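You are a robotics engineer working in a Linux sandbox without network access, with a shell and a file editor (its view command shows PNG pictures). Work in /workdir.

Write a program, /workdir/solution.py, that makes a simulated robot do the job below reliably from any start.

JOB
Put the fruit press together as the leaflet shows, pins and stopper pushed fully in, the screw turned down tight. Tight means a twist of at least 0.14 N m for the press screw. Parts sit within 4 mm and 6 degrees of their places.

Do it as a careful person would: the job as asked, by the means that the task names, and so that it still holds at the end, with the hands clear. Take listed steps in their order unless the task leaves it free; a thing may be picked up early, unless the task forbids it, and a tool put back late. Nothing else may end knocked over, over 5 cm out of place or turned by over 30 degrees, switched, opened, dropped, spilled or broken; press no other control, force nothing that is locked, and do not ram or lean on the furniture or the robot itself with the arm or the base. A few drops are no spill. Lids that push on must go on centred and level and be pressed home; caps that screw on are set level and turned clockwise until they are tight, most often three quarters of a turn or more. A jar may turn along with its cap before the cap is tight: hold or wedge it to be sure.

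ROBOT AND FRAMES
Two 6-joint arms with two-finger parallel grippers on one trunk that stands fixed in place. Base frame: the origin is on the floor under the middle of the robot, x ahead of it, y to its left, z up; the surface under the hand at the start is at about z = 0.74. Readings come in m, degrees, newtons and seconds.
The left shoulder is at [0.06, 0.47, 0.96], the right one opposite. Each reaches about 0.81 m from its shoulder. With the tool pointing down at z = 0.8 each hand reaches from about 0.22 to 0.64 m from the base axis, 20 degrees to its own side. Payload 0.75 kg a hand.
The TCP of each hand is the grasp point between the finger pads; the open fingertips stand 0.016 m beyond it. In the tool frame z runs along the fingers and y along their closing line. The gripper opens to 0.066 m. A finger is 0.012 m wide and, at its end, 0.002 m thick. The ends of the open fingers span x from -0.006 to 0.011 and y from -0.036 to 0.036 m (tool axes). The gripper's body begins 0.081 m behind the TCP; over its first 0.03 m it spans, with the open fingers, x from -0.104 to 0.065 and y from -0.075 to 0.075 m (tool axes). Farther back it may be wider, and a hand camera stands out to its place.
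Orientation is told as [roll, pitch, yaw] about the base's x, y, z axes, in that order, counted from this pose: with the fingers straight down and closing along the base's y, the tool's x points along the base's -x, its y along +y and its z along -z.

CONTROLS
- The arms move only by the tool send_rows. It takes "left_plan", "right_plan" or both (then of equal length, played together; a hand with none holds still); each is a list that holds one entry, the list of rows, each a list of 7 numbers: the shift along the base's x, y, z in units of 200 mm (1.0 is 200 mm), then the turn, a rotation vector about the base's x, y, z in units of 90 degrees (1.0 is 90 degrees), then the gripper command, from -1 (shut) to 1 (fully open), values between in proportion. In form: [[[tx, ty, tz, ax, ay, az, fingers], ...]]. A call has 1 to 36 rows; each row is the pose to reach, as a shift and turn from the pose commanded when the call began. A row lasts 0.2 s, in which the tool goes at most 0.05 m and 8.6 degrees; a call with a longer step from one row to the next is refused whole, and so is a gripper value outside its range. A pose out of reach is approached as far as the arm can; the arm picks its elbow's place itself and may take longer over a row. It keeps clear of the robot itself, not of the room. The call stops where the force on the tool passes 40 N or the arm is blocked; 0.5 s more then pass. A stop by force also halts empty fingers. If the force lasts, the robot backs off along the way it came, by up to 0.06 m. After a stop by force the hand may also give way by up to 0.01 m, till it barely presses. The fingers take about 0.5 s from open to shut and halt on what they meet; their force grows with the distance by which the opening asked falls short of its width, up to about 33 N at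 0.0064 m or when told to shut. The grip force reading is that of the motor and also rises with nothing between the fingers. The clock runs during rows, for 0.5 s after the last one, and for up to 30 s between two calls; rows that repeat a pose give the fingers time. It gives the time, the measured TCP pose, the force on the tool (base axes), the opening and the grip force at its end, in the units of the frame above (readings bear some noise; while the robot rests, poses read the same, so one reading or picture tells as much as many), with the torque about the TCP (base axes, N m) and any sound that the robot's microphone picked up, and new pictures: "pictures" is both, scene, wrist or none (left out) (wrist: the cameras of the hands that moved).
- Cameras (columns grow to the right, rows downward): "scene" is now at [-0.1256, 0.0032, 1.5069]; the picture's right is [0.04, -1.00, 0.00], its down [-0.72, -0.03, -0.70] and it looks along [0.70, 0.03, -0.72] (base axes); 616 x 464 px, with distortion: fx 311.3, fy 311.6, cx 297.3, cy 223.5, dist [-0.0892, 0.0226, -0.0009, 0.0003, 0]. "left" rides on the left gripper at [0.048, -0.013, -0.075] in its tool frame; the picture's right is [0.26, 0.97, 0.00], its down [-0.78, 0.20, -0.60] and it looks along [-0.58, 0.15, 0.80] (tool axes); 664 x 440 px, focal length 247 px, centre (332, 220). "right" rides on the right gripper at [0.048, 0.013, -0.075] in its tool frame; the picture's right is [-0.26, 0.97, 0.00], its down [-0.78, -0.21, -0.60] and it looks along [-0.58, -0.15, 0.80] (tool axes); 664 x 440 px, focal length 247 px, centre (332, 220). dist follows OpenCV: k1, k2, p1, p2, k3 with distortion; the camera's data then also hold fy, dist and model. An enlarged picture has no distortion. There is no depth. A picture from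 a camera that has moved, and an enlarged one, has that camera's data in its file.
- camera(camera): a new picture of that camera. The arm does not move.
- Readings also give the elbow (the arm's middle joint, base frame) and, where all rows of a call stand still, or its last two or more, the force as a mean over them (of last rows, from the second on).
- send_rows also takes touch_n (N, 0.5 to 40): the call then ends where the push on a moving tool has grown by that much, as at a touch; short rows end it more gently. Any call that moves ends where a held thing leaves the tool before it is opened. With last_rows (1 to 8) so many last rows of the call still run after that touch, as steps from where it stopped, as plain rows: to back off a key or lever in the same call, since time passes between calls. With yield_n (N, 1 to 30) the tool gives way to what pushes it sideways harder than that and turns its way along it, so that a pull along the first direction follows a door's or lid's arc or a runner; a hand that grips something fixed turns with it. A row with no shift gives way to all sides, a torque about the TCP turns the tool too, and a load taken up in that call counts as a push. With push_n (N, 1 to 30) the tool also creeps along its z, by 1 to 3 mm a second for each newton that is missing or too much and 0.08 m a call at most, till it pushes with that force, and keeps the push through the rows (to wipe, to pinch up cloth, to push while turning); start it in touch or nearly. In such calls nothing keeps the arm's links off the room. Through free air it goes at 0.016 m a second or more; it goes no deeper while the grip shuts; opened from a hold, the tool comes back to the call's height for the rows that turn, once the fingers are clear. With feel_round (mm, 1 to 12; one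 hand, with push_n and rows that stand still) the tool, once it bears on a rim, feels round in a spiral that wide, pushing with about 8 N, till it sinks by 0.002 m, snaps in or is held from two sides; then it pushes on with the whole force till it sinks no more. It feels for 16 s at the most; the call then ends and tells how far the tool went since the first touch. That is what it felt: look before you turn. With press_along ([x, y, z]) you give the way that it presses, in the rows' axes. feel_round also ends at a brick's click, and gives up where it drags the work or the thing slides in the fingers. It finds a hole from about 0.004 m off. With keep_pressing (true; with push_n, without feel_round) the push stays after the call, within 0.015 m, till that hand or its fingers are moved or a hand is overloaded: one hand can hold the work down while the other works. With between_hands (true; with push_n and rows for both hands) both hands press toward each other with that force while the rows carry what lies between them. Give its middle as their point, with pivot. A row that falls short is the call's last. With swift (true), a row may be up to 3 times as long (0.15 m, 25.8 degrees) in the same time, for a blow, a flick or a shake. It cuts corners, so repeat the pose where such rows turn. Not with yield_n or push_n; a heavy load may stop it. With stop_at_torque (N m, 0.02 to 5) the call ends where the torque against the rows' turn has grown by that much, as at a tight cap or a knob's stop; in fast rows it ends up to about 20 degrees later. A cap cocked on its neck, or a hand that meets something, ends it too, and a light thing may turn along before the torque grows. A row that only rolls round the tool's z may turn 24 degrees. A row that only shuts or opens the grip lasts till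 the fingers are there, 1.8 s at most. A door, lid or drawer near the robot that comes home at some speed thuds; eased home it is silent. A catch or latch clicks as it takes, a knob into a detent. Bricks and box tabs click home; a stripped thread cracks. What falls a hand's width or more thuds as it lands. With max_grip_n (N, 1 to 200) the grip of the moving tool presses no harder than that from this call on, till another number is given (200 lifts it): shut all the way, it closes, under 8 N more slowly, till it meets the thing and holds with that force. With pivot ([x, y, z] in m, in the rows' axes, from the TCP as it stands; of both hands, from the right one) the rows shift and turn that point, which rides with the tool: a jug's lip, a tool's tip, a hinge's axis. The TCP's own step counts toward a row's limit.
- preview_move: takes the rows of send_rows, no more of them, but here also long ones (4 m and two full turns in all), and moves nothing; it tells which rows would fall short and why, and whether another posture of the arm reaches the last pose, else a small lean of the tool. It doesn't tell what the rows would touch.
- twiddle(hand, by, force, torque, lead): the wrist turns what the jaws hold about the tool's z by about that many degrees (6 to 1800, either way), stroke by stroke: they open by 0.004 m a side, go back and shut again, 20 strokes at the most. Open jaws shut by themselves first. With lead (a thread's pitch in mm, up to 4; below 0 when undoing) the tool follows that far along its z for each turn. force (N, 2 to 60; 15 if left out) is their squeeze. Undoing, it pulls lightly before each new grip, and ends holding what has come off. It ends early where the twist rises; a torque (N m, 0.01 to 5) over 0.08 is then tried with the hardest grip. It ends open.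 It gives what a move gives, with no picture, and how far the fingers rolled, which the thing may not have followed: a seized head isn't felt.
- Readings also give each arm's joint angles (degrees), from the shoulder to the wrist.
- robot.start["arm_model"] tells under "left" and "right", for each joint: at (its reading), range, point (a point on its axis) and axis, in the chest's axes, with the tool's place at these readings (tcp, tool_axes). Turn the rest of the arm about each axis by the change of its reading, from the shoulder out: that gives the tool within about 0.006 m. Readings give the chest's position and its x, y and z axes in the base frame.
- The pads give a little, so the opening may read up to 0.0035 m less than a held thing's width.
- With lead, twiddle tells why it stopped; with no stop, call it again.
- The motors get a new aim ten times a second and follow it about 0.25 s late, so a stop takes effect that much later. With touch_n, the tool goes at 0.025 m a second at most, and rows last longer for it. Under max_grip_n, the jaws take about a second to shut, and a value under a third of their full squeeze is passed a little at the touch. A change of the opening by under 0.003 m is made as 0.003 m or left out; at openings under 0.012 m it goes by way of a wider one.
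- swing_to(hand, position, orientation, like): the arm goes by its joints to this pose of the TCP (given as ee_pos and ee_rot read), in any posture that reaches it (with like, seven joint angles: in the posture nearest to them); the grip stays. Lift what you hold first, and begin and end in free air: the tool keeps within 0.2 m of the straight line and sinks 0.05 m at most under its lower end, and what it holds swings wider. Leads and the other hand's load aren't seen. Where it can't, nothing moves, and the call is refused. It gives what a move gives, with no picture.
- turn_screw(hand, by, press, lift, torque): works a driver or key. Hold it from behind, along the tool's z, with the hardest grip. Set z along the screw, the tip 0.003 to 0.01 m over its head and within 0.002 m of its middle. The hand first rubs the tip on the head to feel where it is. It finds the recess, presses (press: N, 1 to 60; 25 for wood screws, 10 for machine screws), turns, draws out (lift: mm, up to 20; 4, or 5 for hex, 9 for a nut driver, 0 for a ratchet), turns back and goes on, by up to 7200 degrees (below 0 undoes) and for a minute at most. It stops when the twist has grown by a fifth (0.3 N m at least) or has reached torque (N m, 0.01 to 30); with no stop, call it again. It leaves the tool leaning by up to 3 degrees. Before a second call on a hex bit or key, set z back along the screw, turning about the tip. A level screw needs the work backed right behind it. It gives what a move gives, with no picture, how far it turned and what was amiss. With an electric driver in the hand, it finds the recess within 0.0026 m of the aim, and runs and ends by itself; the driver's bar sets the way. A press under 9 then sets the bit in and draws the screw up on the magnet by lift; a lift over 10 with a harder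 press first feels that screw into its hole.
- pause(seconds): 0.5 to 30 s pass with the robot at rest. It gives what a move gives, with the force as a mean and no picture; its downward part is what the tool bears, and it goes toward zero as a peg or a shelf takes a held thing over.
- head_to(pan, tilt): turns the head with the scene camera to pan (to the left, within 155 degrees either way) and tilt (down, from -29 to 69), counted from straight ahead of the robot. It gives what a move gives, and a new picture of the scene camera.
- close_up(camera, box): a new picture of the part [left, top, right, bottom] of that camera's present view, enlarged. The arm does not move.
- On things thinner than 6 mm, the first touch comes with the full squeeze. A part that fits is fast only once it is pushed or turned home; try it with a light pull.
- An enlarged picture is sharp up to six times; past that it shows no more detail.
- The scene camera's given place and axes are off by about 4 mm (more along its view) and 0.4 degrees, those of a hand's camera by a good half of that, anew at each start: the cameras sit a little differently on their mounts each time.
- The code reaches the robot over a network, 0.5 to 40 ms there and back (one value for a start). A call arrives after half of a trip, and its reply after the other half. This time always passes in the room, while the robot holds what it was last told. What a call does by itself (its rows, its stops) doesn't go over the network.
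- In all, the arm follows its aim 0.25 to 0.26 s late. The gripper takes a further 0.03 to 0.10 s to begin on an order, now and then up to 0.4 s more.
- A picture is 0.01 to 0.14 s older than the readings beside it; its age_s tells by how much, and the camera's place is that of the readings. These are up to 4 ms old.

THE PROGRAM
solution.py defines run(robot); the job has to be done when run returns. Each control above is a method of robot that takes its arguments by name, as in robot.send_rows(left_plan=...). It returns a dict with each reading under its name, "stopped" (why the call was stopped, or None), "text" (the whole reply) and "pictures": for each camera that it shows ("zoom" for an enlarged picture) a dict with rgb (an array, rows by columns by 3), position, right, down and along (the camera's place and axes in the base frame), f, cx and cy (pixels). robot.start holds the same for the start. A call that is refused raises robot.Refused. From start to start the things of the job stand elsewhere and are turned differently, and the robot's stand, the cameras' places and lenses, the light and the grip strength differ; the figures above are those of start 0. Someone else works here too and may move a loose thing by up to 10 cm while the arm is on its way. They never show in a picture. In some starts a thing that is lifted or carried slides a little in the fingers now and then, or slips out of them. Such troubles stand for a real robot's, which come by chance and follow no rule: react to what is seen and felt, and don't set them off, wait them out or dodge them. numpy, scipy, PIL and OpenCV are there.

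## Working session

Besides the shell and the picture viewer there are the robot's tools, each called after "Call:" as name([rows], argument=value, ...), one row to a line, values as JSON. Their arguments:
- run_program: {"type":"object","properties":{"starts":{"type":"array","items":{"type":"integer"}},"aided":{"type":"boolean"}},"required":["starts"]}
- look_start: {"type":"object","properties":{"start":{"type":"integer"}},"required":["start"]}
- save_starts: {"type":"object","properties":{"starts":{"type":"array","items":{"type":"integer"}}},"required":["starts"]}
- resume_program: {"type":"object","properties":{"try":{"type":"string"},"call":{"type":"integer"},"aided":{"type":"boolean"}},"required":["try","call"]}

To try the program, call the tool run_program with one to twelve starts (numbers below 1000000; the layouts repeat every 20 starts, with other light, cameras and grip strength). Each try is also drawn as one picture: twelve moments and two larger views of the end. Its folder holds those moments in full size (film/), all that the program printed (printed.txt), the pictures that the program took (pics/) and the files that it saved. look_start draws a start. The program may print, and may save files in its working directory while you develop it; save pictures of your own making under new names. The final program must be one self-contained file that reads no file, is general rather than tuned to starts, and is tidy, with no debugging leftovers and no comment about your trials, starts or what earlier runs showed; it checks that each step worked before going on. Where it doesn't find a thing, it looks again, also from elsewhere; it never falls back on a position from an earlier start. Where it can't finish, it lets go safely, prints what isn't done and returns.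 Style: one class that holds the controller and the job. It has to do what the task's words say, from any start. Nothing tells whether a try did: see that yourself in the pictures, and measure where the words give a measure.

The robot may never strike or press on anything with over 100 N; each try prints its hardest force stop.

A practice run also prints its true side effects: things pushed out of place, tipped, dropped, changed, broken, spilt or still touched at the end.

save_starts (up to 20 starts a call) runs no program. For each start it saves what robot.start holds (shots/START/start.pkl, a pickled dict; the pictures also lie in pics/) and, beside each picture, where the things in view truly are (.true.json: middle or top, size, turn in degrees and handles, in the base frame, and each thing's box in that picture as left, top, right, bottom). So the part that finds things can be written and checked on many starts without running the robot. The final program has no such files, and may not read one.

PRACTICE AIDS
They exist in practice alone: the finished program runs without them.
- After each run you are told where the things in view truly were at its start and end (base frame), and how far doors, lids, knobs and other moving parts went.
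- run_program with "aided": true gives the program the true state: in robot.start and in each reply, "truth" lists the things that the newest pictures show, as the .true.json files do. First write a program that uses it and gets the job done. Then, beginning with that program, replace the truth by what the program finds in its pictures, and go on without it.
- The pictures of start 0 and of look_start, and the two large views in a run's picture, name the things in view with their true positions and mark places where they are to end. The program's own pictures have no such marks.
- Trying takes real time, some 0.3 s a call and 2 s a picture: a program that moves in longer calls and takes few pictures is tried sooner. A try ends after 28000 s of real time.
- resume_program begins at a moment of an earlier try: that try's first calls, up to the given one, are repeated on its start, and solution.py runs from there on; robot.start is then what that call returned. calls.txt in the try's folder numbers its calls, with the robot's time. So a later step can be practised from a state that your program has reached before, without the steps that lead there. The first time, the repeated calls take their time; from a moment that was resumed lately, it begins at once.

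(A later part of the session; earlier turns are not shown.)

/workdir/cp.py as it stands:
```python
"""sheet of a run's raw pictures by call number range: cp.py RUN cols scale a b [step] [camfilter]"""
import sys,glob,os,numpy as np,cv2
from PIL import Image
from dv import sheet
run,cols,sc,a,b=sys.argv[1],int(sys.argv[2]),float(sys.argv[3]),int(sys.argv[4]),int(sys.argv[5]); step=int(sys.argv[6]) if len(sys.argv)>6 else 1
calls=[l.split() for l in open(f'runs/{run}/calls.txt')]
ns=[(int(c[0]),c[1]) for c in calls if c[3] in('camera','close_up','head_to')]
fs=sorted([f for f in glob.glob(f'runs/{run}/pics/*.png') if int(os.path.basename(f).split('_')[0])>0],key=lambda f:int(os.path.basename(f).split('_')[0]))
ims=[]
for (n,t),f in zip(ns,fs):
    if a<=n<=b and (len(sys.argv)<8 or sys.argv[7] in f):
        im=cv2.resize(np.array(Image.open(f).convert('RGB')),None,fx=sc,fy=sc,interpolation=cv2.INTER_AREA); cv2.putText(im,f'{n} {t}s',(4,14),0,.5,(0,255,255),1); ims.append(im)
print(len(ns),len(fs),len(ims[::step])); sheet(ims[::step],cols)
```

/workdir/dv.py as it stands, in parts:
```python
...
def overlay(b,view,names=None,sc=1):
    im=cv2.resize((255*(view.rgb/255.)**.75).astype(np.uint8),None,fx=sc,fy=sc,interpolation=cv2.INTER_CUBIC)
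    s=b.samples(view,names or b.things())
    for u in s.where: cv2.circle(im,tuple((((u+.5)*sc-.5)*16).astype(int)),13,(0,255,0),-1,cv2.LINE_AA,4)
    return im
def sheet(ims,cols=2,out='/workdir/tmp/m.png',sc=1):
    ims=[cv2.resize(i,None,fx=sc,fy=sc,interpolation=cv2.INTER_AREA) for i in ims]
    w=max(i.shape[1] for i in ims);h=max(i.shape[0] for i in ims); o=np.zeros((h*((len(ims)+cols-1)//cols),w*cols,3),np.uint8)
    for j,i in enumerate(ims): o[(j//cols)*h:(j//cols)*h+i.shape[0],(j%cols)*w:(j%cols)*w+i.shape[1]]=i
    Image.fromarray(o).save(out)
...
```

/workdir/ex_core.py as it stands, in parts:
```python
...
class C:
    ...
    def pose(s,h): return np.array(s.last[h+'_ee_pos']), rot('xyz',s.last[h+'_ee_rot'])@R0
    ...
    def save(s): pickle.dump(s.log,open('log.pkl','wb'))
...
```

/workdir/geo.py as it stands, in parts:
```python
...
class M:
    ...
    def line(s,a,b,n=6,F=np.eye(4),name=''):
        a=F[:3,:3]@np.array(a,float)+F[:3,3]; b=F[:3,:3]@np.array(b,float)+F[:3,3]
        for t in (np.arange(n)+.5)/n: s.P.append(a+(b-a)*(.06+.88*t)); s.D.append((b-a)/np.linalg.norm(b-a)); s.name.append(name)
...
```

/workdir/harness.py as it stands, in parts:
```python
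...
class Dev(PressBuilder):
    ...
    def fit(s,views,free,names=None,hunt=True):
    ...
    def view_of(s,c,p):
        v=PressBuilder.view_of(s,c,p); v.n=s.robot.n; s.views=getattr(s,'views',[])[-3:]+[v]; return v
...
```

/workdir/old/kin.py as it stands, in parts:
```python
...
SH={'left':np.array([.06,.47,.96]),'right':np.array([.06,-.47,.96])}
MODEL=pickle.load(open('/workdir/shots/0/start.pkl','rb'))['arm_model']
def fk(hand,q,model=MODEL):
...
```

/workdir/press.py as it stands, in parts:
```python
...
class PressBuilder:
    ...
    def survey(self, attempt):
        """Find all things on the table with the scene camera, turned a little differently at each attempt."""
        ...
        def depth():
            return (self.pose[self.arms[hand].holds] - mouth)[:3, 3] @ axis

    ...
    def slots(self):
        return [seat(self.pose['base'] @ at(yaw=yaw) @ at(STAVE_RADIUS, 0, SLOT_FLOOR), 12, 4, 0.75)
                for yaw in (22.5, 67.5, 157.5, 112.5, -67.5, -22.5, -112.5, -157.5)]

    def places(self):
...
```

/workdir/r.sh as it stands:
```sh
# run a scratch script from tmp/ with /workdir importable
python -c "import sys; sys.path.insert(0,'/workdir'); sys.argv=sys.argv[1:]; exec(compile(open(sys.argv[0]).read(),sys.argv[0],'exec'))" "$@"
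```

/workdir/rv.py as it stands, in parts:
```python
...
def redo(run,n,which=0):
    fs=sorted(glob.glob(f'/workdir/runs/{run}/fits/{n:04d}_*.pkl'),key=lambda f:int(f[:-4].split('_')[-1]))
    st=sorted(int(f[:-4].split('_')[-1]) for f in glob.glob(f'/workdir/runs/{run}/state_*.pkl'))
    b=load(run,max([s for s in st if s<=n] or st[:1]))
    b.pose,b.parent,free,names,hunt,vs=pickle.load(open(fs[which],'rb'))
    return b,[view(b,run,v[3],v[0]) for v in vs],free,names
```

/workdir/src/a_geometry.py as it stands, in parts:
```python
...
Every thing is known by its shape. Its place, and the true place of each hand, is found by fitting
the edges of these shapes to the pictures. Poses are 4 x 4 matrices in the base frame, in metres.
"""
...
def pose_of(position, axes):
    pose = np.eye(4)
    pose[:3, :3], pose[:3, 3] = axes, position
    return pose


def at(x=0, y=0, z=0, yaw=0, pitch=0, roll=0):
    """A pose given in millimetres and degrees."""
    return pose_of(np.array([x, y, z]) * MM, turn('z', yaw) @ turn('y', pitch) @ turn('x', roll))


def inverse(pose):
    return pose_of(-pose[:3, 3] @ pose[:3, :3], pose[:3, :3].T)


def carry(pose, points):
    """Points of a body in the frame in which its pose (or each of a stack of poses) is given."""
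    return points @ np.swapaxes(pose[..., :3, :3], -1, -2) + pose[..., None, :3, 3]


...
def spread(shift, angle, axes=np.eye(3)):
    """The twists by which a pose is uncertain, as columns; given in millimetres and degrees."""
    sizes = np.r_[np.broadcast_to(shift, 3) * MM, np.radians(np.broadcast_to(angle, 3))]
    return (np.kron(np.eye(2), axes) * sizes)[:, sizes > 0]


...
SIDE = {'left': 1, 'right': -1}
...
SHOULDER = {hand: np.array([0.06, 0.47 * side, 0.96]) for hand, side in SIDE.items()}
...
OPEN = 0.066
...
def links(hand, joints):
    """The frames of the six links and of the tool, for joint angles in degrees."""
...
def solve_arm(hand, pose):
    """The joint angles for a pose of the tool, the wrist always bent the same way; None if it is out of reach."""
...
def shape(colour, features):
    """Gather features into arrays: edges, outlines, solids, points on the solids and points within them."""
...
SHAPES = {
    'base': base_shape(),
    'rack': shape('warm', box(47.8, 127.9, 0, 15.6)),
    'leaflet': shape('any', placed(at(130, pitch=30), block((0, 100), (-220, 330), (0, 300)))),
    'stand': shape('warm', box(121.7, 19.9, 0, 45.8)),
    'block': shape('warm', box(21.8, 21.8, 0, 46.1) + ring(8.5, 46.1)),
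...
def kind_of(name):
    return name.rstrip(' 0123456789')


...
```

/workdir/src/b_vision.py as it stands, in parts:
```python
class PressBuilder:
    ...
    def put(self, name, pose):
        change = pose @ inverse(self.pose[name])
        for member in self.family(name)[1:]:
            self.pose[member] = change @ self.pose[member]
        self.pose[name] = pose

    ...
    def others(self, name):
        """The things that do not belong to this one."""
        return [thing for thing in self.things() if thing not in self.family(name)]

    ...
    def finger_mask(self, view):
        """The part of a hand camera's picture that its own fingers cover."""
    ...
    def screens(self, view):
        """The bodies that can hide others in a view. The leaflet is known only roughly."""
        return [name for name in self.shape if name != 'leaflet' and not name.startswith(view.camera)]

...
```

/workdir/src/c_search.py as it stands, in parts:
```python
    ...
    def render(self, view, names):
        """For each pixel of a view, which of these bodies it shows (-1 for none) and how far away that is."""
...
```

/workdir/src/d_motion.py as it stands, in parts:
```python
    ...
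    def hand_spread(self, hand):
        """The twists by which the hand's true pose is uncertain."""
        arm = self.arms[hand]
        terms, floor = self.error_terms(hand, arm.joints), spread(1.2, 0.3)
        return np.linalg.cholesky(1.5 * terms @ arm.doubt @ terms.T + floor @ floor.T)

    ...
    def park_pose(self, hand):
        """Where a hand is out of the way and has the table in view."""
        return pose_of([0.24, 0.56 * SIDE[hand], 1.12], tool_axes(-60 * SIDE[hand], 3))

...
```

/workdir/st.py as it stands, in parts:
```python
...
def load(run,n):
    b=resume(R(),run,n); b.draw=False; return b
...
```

```bash
cd /workdir && awk '$1>40 && $1<110' runs/051_start74/calls.txt | awk '{printf "%s:%s:%s  ", $1,$2,substr($4,1,4)}'; python cp.py 051_start74 4 0.6 45 72
```

```text
41:98.9:send  42:98.9:clos  43:99.0:clos  44:99.0:clos  45:99.3:clos  46:99.4:came  47:99.8:clos  48:100.1:came  49:100.6:clos  50:101.0:clos  51:101.1:clos  52:101.5:clos  53:105.1:clos  54:105.2:clos  55:105.5:clos  56:111.1:clos  57:111.1:clos  58:111.4:clos  59:123.0:clos  60:123.1:clos  61:123.3:clos  62:126.9:clos  63:127.0:clos  64:127.3:clos  65:132.0:clos  66:132.0:clos  67:132.4:clos  68:136.5:clos  69:136.5:clos  70:136.8:clos  71:147.2:clos  72:147.3:clos  73:147.6:clos  74:159.4:clos  75:159.4:clos  76:159.9:clos  77:176.7:send  78:180.2:send  79:180.2:came  80:180.6:clos  81:180.7:clos  82:193.9:send  83:197.7:send  84:205.1:send  85:205.1:came  86:205.4:clos  87:205.5:clos  88:216.9:send  89:224.1:send  90:224.2:came  91:224.6:clos  92:224.6:came  93:225.1:clos  94:236.5:send  95:241.7:send  96:241.7:came  97:242.1:clos  98:242.1:clos  99:251.9:send  100:251.9:clos  101:252.0:clos  102:252.1:clos  103:252.2:clos  104:252.3:came  105:252.6:clos  106:252.9:clos  107:255.7:clos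  108:255.7:clos  109:256.1:clos  535 535 28
```

View /workdir/tmp/m.png

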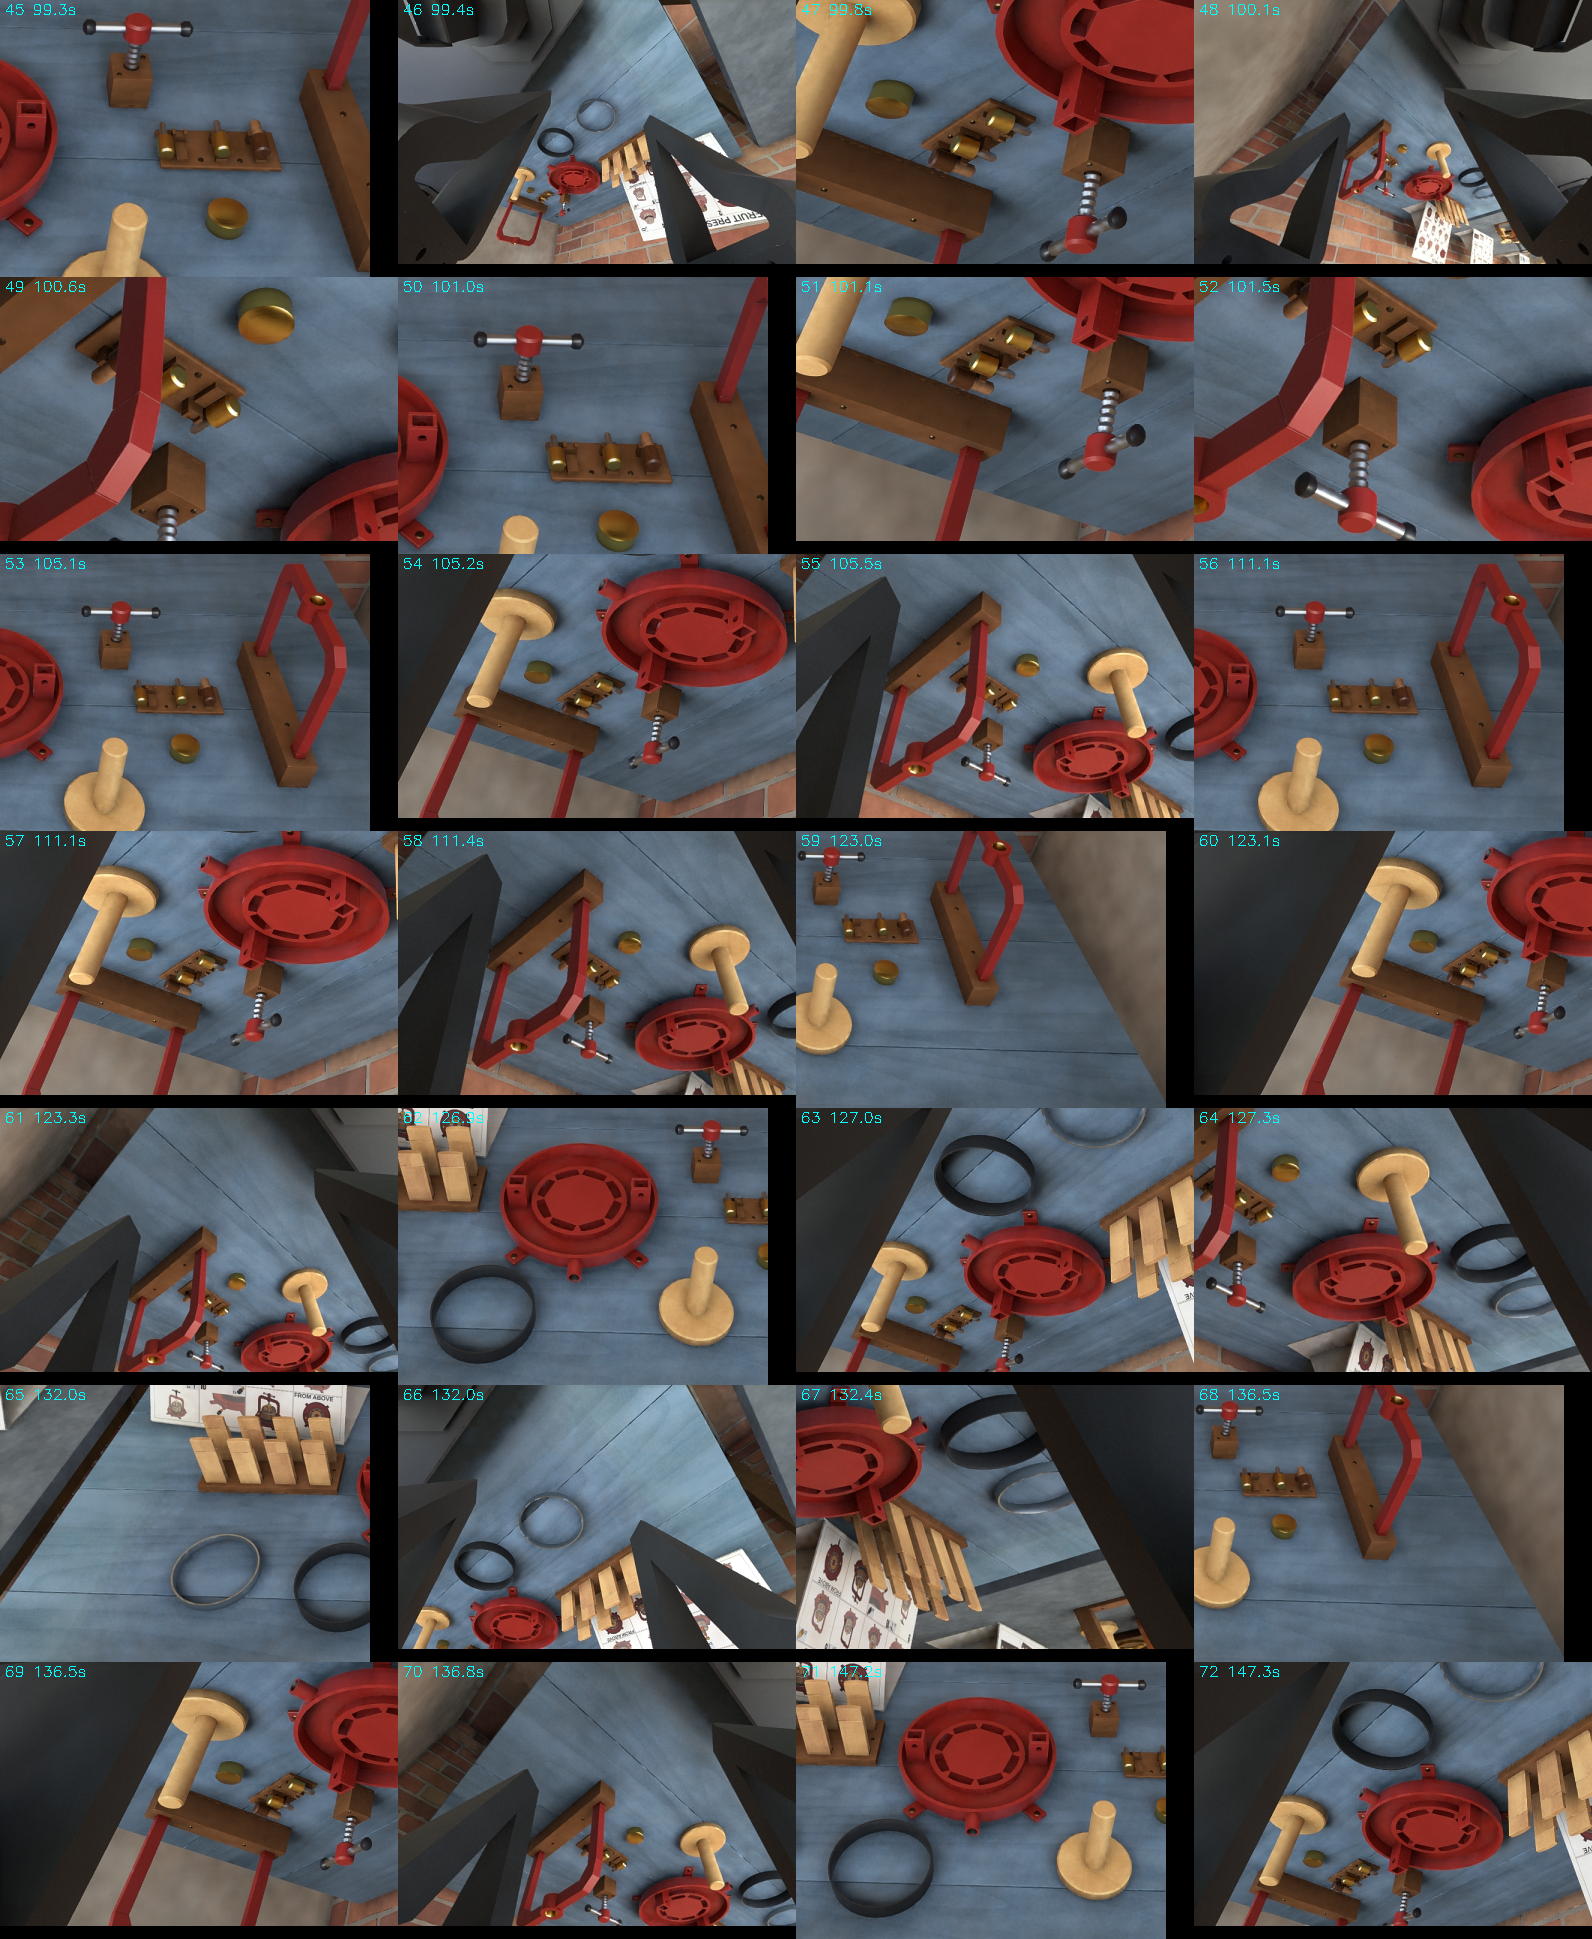

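```bash
cd /workdir && cat st.py sr.py dv.py; for s in 70 72; do awk '{print $1,$2,$4}' runs/051_start$s/calls.txt | awk 'NR>1{ if ($2-p>2.5 && $3=="close_up" && !f) {c++; if(c>2){print "first long think",$1,$2; f=1}} } {p=$2}'; done
```

```text
"""offline: load a marked state"""
import sys; sys.path.insert(0,'/workdir')
from harness import *
class R: start=None; Refused=Exception
def load(run,n):
    b=resume(R(),run,n); b.draw=False; return b
def show(b,names=None):
    for n in names or b.things():
        p=b.pose[n]; print(n,(p[:3,3]*1e3).round(1),'yaw %.1f'%bearing(p[:3,0]),'z',p[:3,2].round(3))
"""offline re-run of a comb: case(run, state, n) -> b, views (hands taken as parked)"""
from rv import *
import rv,functools
rv.pics=functools.lru_cache(None)(rv.pics)
def cam_of(run,n):
    p=json.load(open(rv.pics(run)[n][:-3]+'json'))['position']
    return 'scene' if p[2]>1.4 else 'left' if p[1]>0 else 'right'
def parked(b):
    for hand,arm in b.arms.items():
        arm.joints=b.joints_for(hand,b.park_pose(hand)); f=links(hand,arm.joints); arm.width=OPEN; arm.post=None
        b.put(hand,b.park_pose(hand)); b.pose[f'{hand} upper arm'],b.pose[f'{hand} forearm']=f.upper,f.fore
def case(run,state,n,name):
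    b=load(run,state); b.say=lambda *a:None; widths={h:a.width for h,a in b.arms.items()}; parked(b); b.put(name,at())
    P=rv.pics(run); ns=[]
    while n in P and len(ns)<5 and not (ns and cam_of(run,ns[0])=='scene'): ns.insert(0,n); n-=1
    views=[]
    for k in ns:
        cam=cam_of(run,k); v=view(b,run,k,cam)
        if cam in SIDE:
            d=json.load(open(P[k][:-3]+'json'))
            if b.arms[cam].post is None:
                b.fit([v],{cam:3*b.hand_spread(cam)},b.others(name))
            b.fit([v],{cam:spread(1,.3)},b.others(name)); b.arms[cam].post=b.pose[cam]
        if 'zoom' in P[k]: views.append(v)
    return b,views
CASES=[('049_start0',170,165,'stave 2',(.503,.286)),('049_start0',259,253,'stave 7',(.724,.183)),('049_start1',150,119,'stave 5',(.728,.282)),
 ('049_start2',78,73,'stave 3',(.545,.256)),('049_start2',238,151,'stave 3',(.52,.22)),('049_start2',238,187,'stave 2',(.645,.207)),('049_start2',454,444,'stave 0',(.638,.518)),('049_start3',171,82,'stave 2',(.668,.191))]
"""offline helpers"""
import pickle, glob, json, time
from press import *
from PIL import Image
np.set_printoptions(precision=2,suppress=True,linewidth=200)
def overlay(b,view,names=None,sc=1):
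    im=cv2.resize((255*(view.rgb/255.)**.75).astype(np.uint8),None,fx=sc,fy=sc,interpolation=cv2.INTER_CUBIC)
    s=b.samples(view,names or b.things())
    for u in s.where: cv2.circle(im,tuple((((u+.5)*sc-.5)*16).astype(int)),13,(0,255,0),-1,cv2.LINE_AA,4)
    return im
def sheet(ims,cols=2,out='/workdir/tmp/m.png',sc=1):
    ims=[cv2.resize(i,None,fx=sc,fy=sc,interpolation=cv2.INTER_AREA) for i in ims]
    w=max(i.shape[1] for i in ims);h=max(i.shape[0] for i in ims); o=np.zeros((h*((len(ims)+cols-1)//cols),w*cols,3),np.uint8)
    for j,i in enumerate(ims): o[(j//cols)*h:(j//cols)*h+i.shape[0],(j%cols)*w:(j%cols)*w+i.shape[1]]=i
    Image.fromarray(o).save(out)
def true_world(b,layout):
    Z=740
    b.add('base',SHAPES['base'],at(585,50,Z)); b.add('rack',SHAPES['rack'],at(630,345,Z))
    for k,p in enumerate(POCKETS): b.add(f'stave {k}',SHAPES['stave'],b.pose['rack']@p)
    b.add('stand',SHAPES['stand'],at(565,-385,Z)); b.add('yoke',SHAPES['yoke'],at(565,-385,Z+4))
    b.add('block',SHAPES['block'],at(685.3,-165,Z)); b.add('screw',SHAPES['screw'],at(685.3,-165,Z+4))
    b.add('cradle',SHAPES['cradle'],at(591.7,-255,Z)); b.add('leaflet',SHAPES['leaflet'],b.pose['rack'])
    for n,s,p in zip(('pin 0','pin 1','stopper'),('pin','pin','stopper'),PIN_SEATS): b.add(n,SHAPES[s],b.pose['cradle']@p)
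    for f in glob.glob(f'/workdir/shots/{layout%20}/pics/*.true.json'):
      for t in json.load(open(f))['things']:
        n={'wide black hoop':'wide hoop','narrow bright hoop':'narrow hoop','press plunger':'plunger','thrust cap':'cap'}.get(t['name'])
        if n: b.add(n,SHAPES[n],at(1000*t['centre'][0],1000*t['centre'][1],Z))
first long think 669 1139.9
first long think 629 1061.9
```

```bash
cd /workdir && cat rv.py; for r in "70 645 680" "72 608 640"; do set -- $r; awk -v a=$2 -v b=$3 '$1>a && $1<b' runs/051_start$1/calls.txt | awk '{printf "%s:%s:%s  ", $1,$2,substr($4,1,4)}'; echo; done; python cp.py 051_start70 4 0.6 650 668; cp tmp/m.png tmp/m2.png;  python cp.py 051_start72 4 0.6 612 625
```

```text
"""re-do a recorded fit offline: b,views,free,names=redo(run,n)"""
from st import *
from dv import *
import glob,json,re
def picfile(run,n):
    k=0
    for l in open(f'/workdir/runs/{run}/calls.txt'): pass
def pics(run):
    """call number -> picture file"""
    log=pickle.load(open(f'/workdir/runs/{run}/log.pkl','rb')); fs=sorted(glob.glob(f'/workdir/runs/{run}/pics/*.png')); 
    fs=[f for f in fs if int(os.path.basename(f).split('_')[0])>0]; fs.sort(key=lambda f:int(os.path.basename(f).split('_')[0]))
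    ns=[n for n,k,t in log if k in('camera','close_up','head_to')]
    return dict(zip(ns,fs))
def view(b,run,n,cam=None):
    f=pics(run)[n]; d=json.load(open(f[:-3]+'json')); d['rgb']=np.array(Image.open(f).convert('RGB'))
    v=b.view_of(cam or {'zoom':'scene'}.get(f[:-4].split('_')[-1],f[:-4].split('_')[-1]),d); v.n=n; return v
def redo(run,n,which=0):
    fs=sorted(glob.glob(f'/workdir/runs/{run}/fits/{n:04d}_*.pkl'),key=lambda f:int(f[:-4].split('_')[-1]))
    st=sorted(int(f[:-4].split('_')[-1]) for f in glob.glob(f'/workdir/runs/{run}/state_*.pkl'))
    b=load(run,max([s for s in st if s<=n] or st[:1]))
    b.pose,b.parent,free,names,hunt,vs=pickle.load(open(fs[which],'rb'))
    return b,[view(b,run,v[3],v[0]) for v in vs],free,names
646:1100.0:send  647:1100.0:clos  648:1100.1:clos  649:1100.1:clos  650:1100.4:clos  651:1100.5:clos  652:1100.8:came  653:1102.4:clos  654:1106.7:send  655:1108.6:send  656:1108.6:came  657:1109.0:clos  658:1109.1:clos  659:1109.1:clos  660:1114.6:send  661:1116.7:send  662:1116.7:clos  663:1116.8:clos  664:1117.3:came  665:1117.8:clos  666:1123.6:clos  667:1123.6:clos  668:1124.2:clos  669:1139.9:clos  670:1140.0:clos  671:1140.5:clos  672:1145.2:clos  673:1145.2:clos  674:1145.7:clos  675:1151.9:clos  676:1152.0:clos  677:1152.4:clos  678:1157.9:clos  679:1158.0:clos  
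609:1010.7:clos  610:1011.1:clos  611:1016.0:clos  612:1024.2:send  613:1024.2:came  614:1024.7:clos  615:1024.7:clos  616:1024.7:clos  617:1033.6:send  618:1033.6:clos  619:1041.6:send  620:1041.7:came  621:1042.1:clos  622:1042.1:clos  623:1042.2:clos  624:1050.5:send  625:1050.5:clos  626:1050.5:came  627:1051.0:clos  628:1051.4:clos  629:1061.9:clos  630:1069.9:send  631:1069.9:came  632:1070.3:clos  633:1070.3:clos  634:1070.4:clos  635:1079.1:send  636:1079.1:clos  637:1079.2:came  638:1079.6:clos  639:1080.1:clos  
794 794 15
755 755 10
```

View /workdir/tmp/m.png

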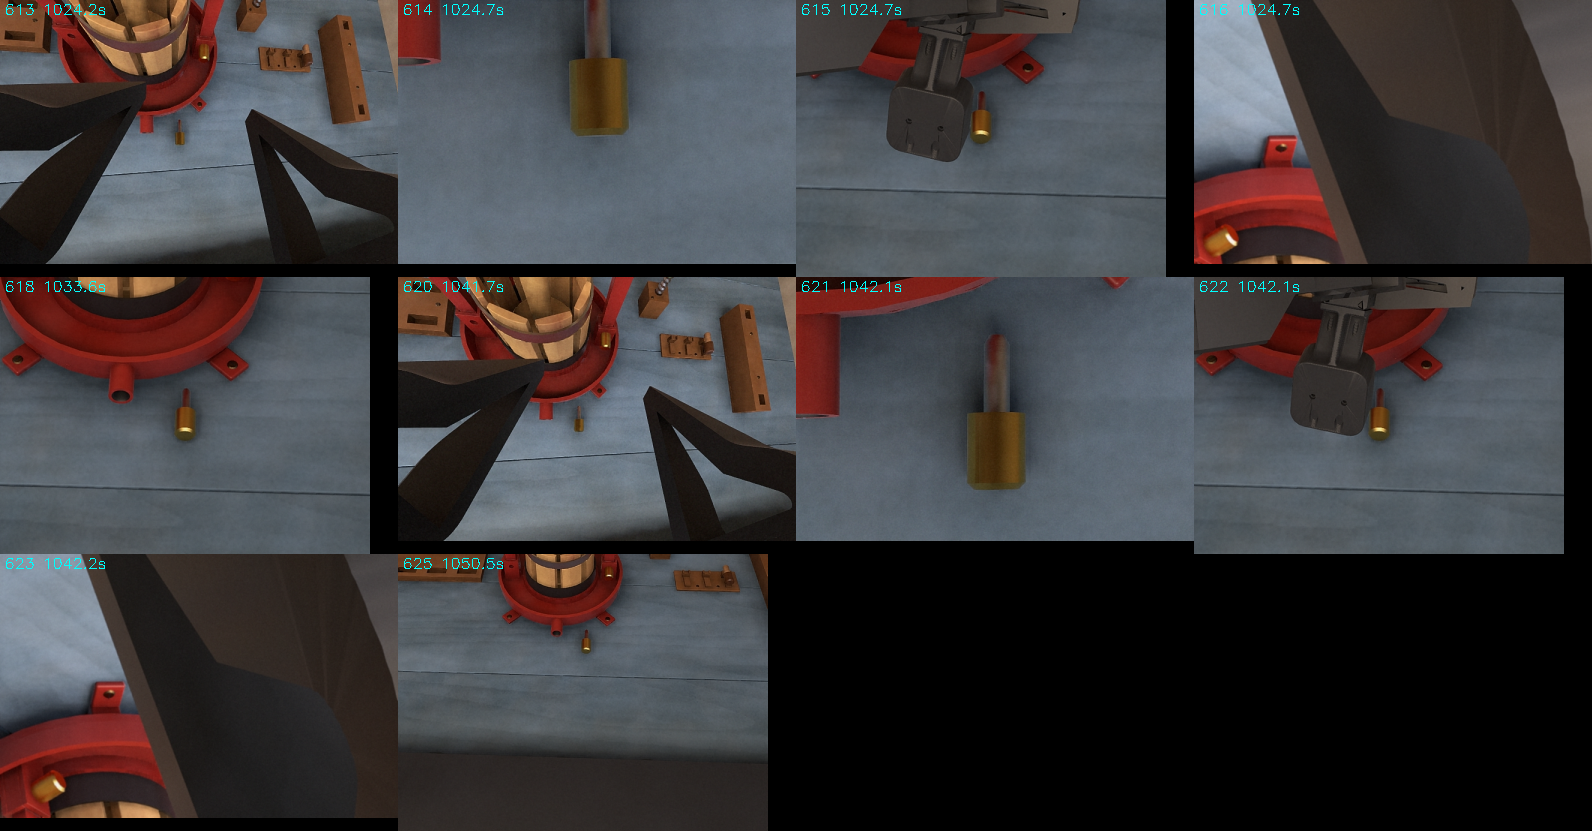

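View /workdir/tmp/m2.png

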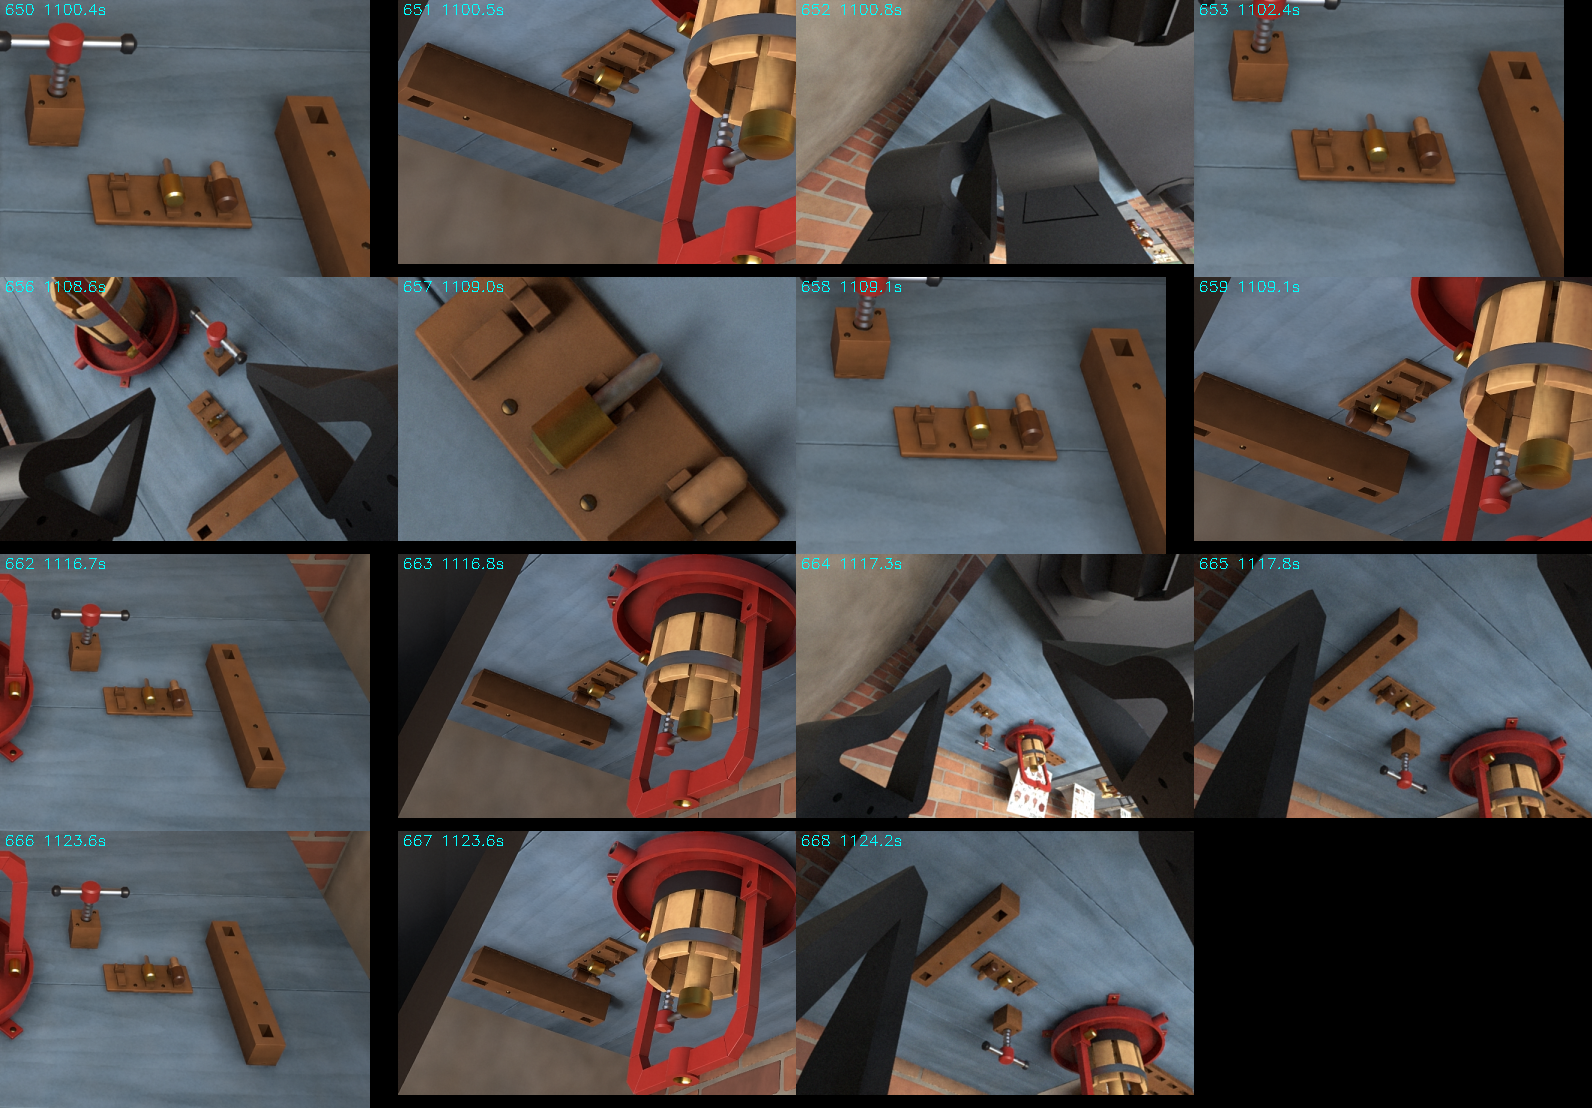

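```bash
cd /workdir && cat > off.py <<'EOF'
"""offline reconstruction of self-contained runs (no logs): b=world(run, done); views(b, run, ns)"""
from harness import *
from dv import *
import functools,json,glob
@functools.lru_cache(None)
def picmap(run):
    calls=[l.split() for l in open(f'/workdir/runs/{run}/calls.txt')]
    ns=[int(c[0]) for c in calls if c[3] in('camera','close_up','head_to')]
    fs=sorted([f for f in glob.glob(f'/workdir/runs/{run}/pics/*.png') if int(os.path.basename(f).split('_')[0])>0],key=lambda f:int(os.path.basename(f).split('_')[0]))
    return dict(zip(ns,fs))
def pic(run,n):
    f=picmap(run)[n]; d=json.load(open(f[:-3]+'json')); d['rgb']=np.array(Image.open(f).convert('RGB')); return d
class Fake:
    Refused=Exception
    def __init__(s,run): s.run=run; s.n=4; s.start=pickle.load(open('/workdir/shots/0/start.pkl','rb'))
    def head_to(s,**k): s.n+=1; return {**s.start,'pictures':{'scene':pic(s.run,s.n)}}
    def close_up(s,**k): s.n+=1; return {'pictures':{'zoom':pic(s.run,s.n)}}
def parked(b,hand):
    arm=b.arms[hand]; arm.joints=solve_arm(hand,b.park_pose(hand)); f=links(hand,arm.joints); arm.width=OPEN; arm.post=None
    b.put(hand,b.park_pose(hand)); b.pose[f'{hand} upper arm'],b.pose[f'{hand} forearm']=f.upper,f.fore
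def world(run,done=()):
    b=Dev(Fake(run)); b.draw=False; b.say=lambda *a:None; f=f'/workdir/tmp/w_{run}.pkl'
    if os.path.exists(f):
        b.pose,b.parent=pickle.load(open(f,'rb'))
        for n in b.pose:
            if kind_of(n) in SHAPES: b.shape[n]=SHAPES[kind_of(n)]
    else:
        note=b.note; b.note=lambda r:r
        for h in SIDE: parked(b,h)
        b.survey(0); pickle.dump((b.pose,b.parent),open(f,'wb'))
    for h in SIDE: parked(b,h)
    for n in done:
        if n=='staves':
            for k,s in enumerate(b.slots()): b.parent[f'stave {k}']=None; b.put(f'stave {k}',s.pose)
        else: b.parent[n]=None; b.put(n,b.places()[n].pose)
    return b
def cam_pose(d):
    l,_,r=np.linalg.svd(np.array([d['right'],d['down'],d['along']]).T); return pose_of(d['position'],l@r)
def views(b,run,ns,name,widths={}):
    """ns: call numbers, with a hand's full picture before its close-up where there is one"""
    out=[]; known=b.pose[name]; b.put(name,at())
    for n in ns:
        d=pic(run,abs(n)); p=d['position']
        if p[2]>1.4: cam='scene'
        else:
            ee=cam_pose(d); cam=min(SIDE,key=lambda h:np.linalg.norm((ee@inverse(inverse(b.pose[h])@b.pose[h+' camera']))[:3,3]-SHOULDER[h])) if not isinstance(widths.get(n),str) else widths[n]
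        v=b.view_of(cam,d); v.n=n
        if cam in SIDE:
            arm=b.arms[cam]
            if 'zoom' not in picmap(run)[n] or arm.post is None:
                tool=cam_pose(d)@inverse(b.pose[cam+' camera'])@b.pose[cam]; b.put(cam,tool); j=solve_arm(cam,tool)
                if j is not None: arm.joints=j; f=links(cam,j); b.pose[f'{cam} upper arm'],b.pose[f'{cam} forearm']=f.upper,f.fore
                arm.post=None; start=b.pose[cam]; best=None
                for k in range(4):
                    b.put(cam,start); b.fit([v],{cam:b.hand_spread(cam)},b.others(name)); r=b.fit([v],{cam:spread(4,1)},b.others(name))
                    if best is None or r.evidence>best[0]: best=(r.evidence,b.pose[cam],r.overall)
                b.put(cam,best[1]); arm.post=b.pose[cam]; print('   hand',cam,n,'%.2f'%best[2])
            else: b.fit([v],{cam:spread(.3,.08)},b.others(name))
        if 'zoom' in picmap(run)[n]: out.append(v)
    b.put(name,known); return out
EOF
cat > tmp/t5.py <<'EOF'
from off import *
ALL=('staves','wide hoop','narrow hoop','plunger','cap','yoke','pin 0')
cases={}
def add(key,run,done,ns,name,true,w={}):
    b=world(run,done); vs=views(b,run,ns,name,w); b.parent[name]=None; b.strayed.add(name)
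    b.put(name,true(b)); r=b.fit(vs,{name:spread(3,5)},[name]); print(key,b.pose[name][:3,3],b.pose[name][:3,2],r.overall,r.shown)
    cases[key]=(b.pose,b.parent,name,[(v.camera,v.n) for v in vs],run)
    return [overlay(b,v,[name]) for v in vs]
ims=[]
ims+=add('74a','051_start74',(),[46,48,53,54,55],'pin 0',lambda b:b.pose['cradle']@at(15,59,13,pitch=95))
ims+=add('70a','051_start70',ALL,[664,662,663,665],'pin 1',lambda b:b.pose['cradle']@at(18,0,21,pitch=90))
ims+=add('70r','051_start70',ALL,[653,656,657,659],'pin 1',lambda b:b.pose['cradle']@at(18,0,21,pitch=90),{656:'right',657:'right'})
ims+=add('72r','051_start72',ALL,[618,620,621,623],'pin 1',lambda b:at(422,2,747,pitch=97),{620:'left',621:'left'})
pickle.dump(cases,open('/workdir/tmp/pincases.pkl','wb'))
sheet(ims,3,sc=.8)
EOF
time sh r.sh tmp/t5.py
```

```text
   hand left 46 0.82
   hand right 48 0.84
74a [ 0.61 -0.2   0.76] [ 1.   -0.01  0.  ] 0.768546943852063 128.2641051422288
   hand right 664 0.75
   hand left 663 0.72
70a [ 0.61 -0.26  0.76] [ 1.   -0.    0.01] 0.7449555908246379 128.176959165827
   hand right 656 0.76
   hand left 659 0.63
70r [ 0.62 -0.26  0.76] [ 1.   -0.01  0.01] 0.736524201267079 172.3905435585821
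   hand left 620 0.74
   hand right 623 0.43
72r [0.42 0.   0.75] [ 0.99  0.02 -0.12] 0.0571585896712524 136.961465914607
real	2m17.398s
user	3m2.364s
sys	0m2.330s
```

View /workdir/tmp/m.png

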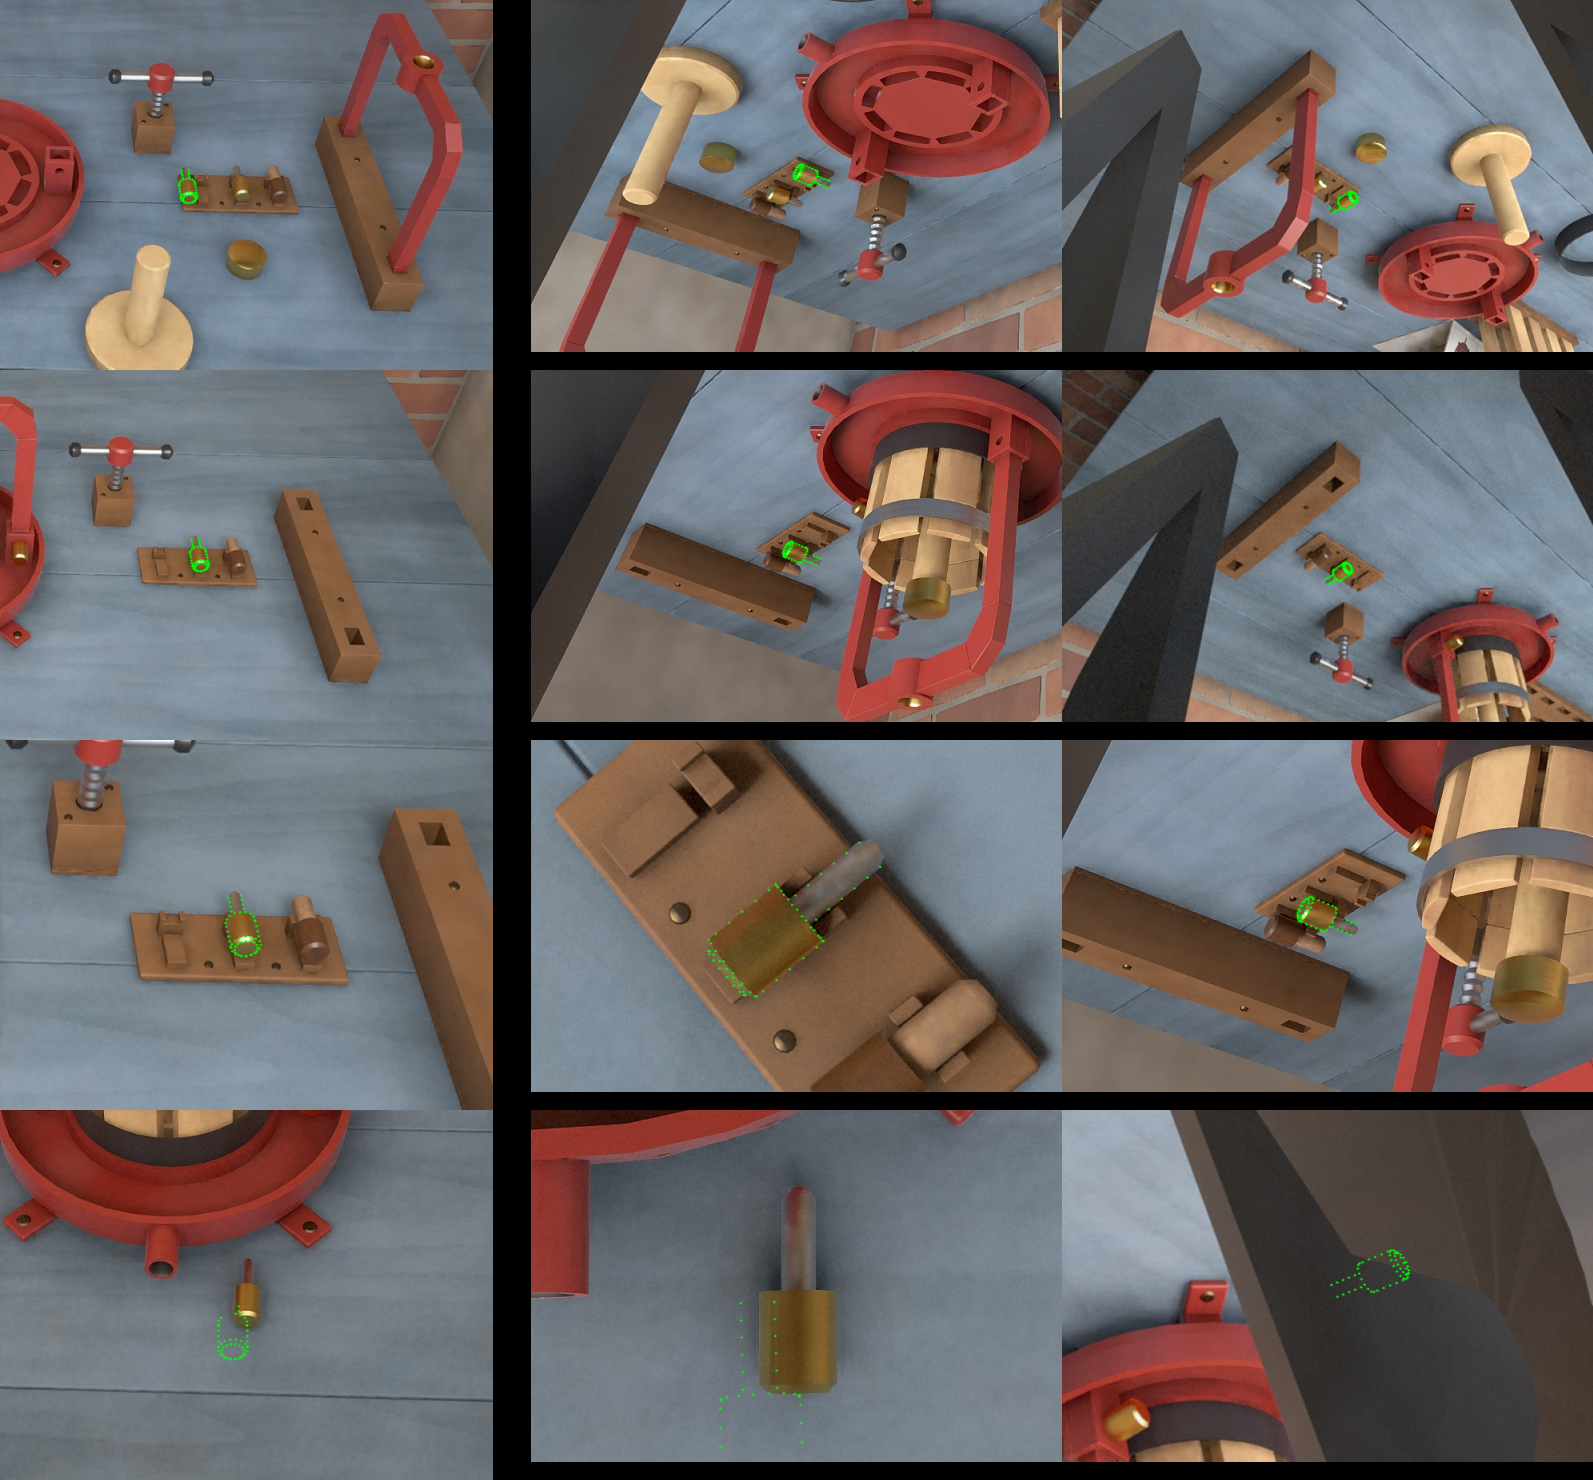

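```bash
cd /workdir && cat > tmp/t6.py <<'EOF'
import rv,functools,collections
from rv import *
rv.pics=functools.lru_cache(None)(rv.pics)
rng=np.random.default_rng(0); D=collections.defaultdict(list)
runs=sorted(os.path.basename(d) for d in glob.glob('/workdir/runs/04[67]_*'))
for run in runs:
    ns=sorted({int(os.path.basename(f)[:4]) for f in glob.glob(f'/workdir/runs/{run}/fits/*.pkl')})
    ns=[n for n in ns if n>41]
    for n in [17]+list(rng.choice(ns,9)):
        try: b,vs,free,names=redo(run,int(n),-1)
        except Exception as e: continue
        b.fit(vs,free,names,hunt=n>17)
        for v in vs:
            if v.camera in SIDE: pass
            sc=b.screens(v); owner,depth=b.render(v,sc)
            if v.camera in SIDE: owner=np.where(b.finger_mask(v),-1,owner)
            L=np.log(cv2.blur(v.rgb,(3,3))+6.0)
            for i,name in enumerate(sc):
                k=kind_of(name)
                if k not in('pin','cap','cradle','stopper','stave','rack','plunger','base','stand'): continue
                m=cv2.erode((owner==i).astype(np.uint8),np.ones((5,5)))>0
                if k=='pin':
                    ys,xs=np.nonzero(m)
                    if not len(ys): continue
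                    P=carry(b.pose[v.eye],np.c_[(np.c_[xs,ys]-v.centre)/v.f,np.ones(len(xs))]*depth[ys,xs,None])
                    m[ys,xs]=carry(inverse(b.pose[name]),P)[:,2]<-0.014
                if m.sum()>30:
                    x=L[m][rng.integers(m.sum(),size=60)]; D[k].append(np.c_[x[:,0]-x[:,1],x[:,1]-x[:,2],x[:,1]])
pickle.dump(dict(D),open('/workdir/tmp/col.pkl','wb'))
im=np.zeros((900,1500,3),np.uint8)
for j,(k,v) in enumerate(D.items()):
    x=np.concatenate(v); print(k,len(v),np.percentile(x[:,0],(5,25,50,75,95)),np.percentile(x[:,1],(5,25,50,75,95)))
    ox,oy=(j%5)*300,(j//5)*450
    for a,c,_ in x[rng.integers(len(x),size=2500)]:
        if -.2<a<1.2 and -.2<c<2: im[int(oy+400-c*200),int(ox+50+a*200)]=(255,255,255)
    for t in(0,.5,1): cv2.line(im,(ox+50+int(t*200),oy),(ox+50+int(t*200),oy+440),(0,90,0))
    for t in(0,.5,1,1.5): cv2.line(im,(ox,oy+400-int(t*200)),(ox+295,oy+400-int(t*200)),(0,90,0))
    cv2.putText(im,k,(ox+60,oy+20),0,.6,(0,255,255))
Image.fromarray(im).save('/workdir/tmp/m.png')
EOF
time sh r.sh tmp/t6.py
```

```text
base 367 [0.22 1.02 1.16 1.27 1.48] [-0.04  0.13  0.22  0.29  0.39]
rack 243 [0.34 0.4  0.45 0.48 0.53] [0.37 0.44 0.49 0.54 0.63]
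plunger 217 [0.09 0.24 0.29 0.35 0.49] [0.39 0.46 0.51 0.56 0.69]
stave 1680 [0.18 0.28 0.33 0.39 0.5 ] [0.37 0.43 0.47 0.52 0.62]
stand 155 [0.34 0.42 0.46 0.49 0.53] [0.37 0.46 0.51 0.56 0.62]
cradle 171 [0.33 0.41 0.46 0.5  0.55] [0.38 0.47 0.53 0.58 0.68]
cap 163 [0.04 0.22 0.39 0.48 0.59] [0.5  0.71 0.95 1.07 1.23]
pin 322 [0.07 0.22 0.42 0.53 0.82] [0.27 0.68 0.92 1.09 1.31]
stopper 147 [0.26 0.39 0.49 0.56 0.63] [0.17 0.39 0.48 0.58 0.72]
real	2m46.191s
user	4m37.689s
sys	0m6.186s
```

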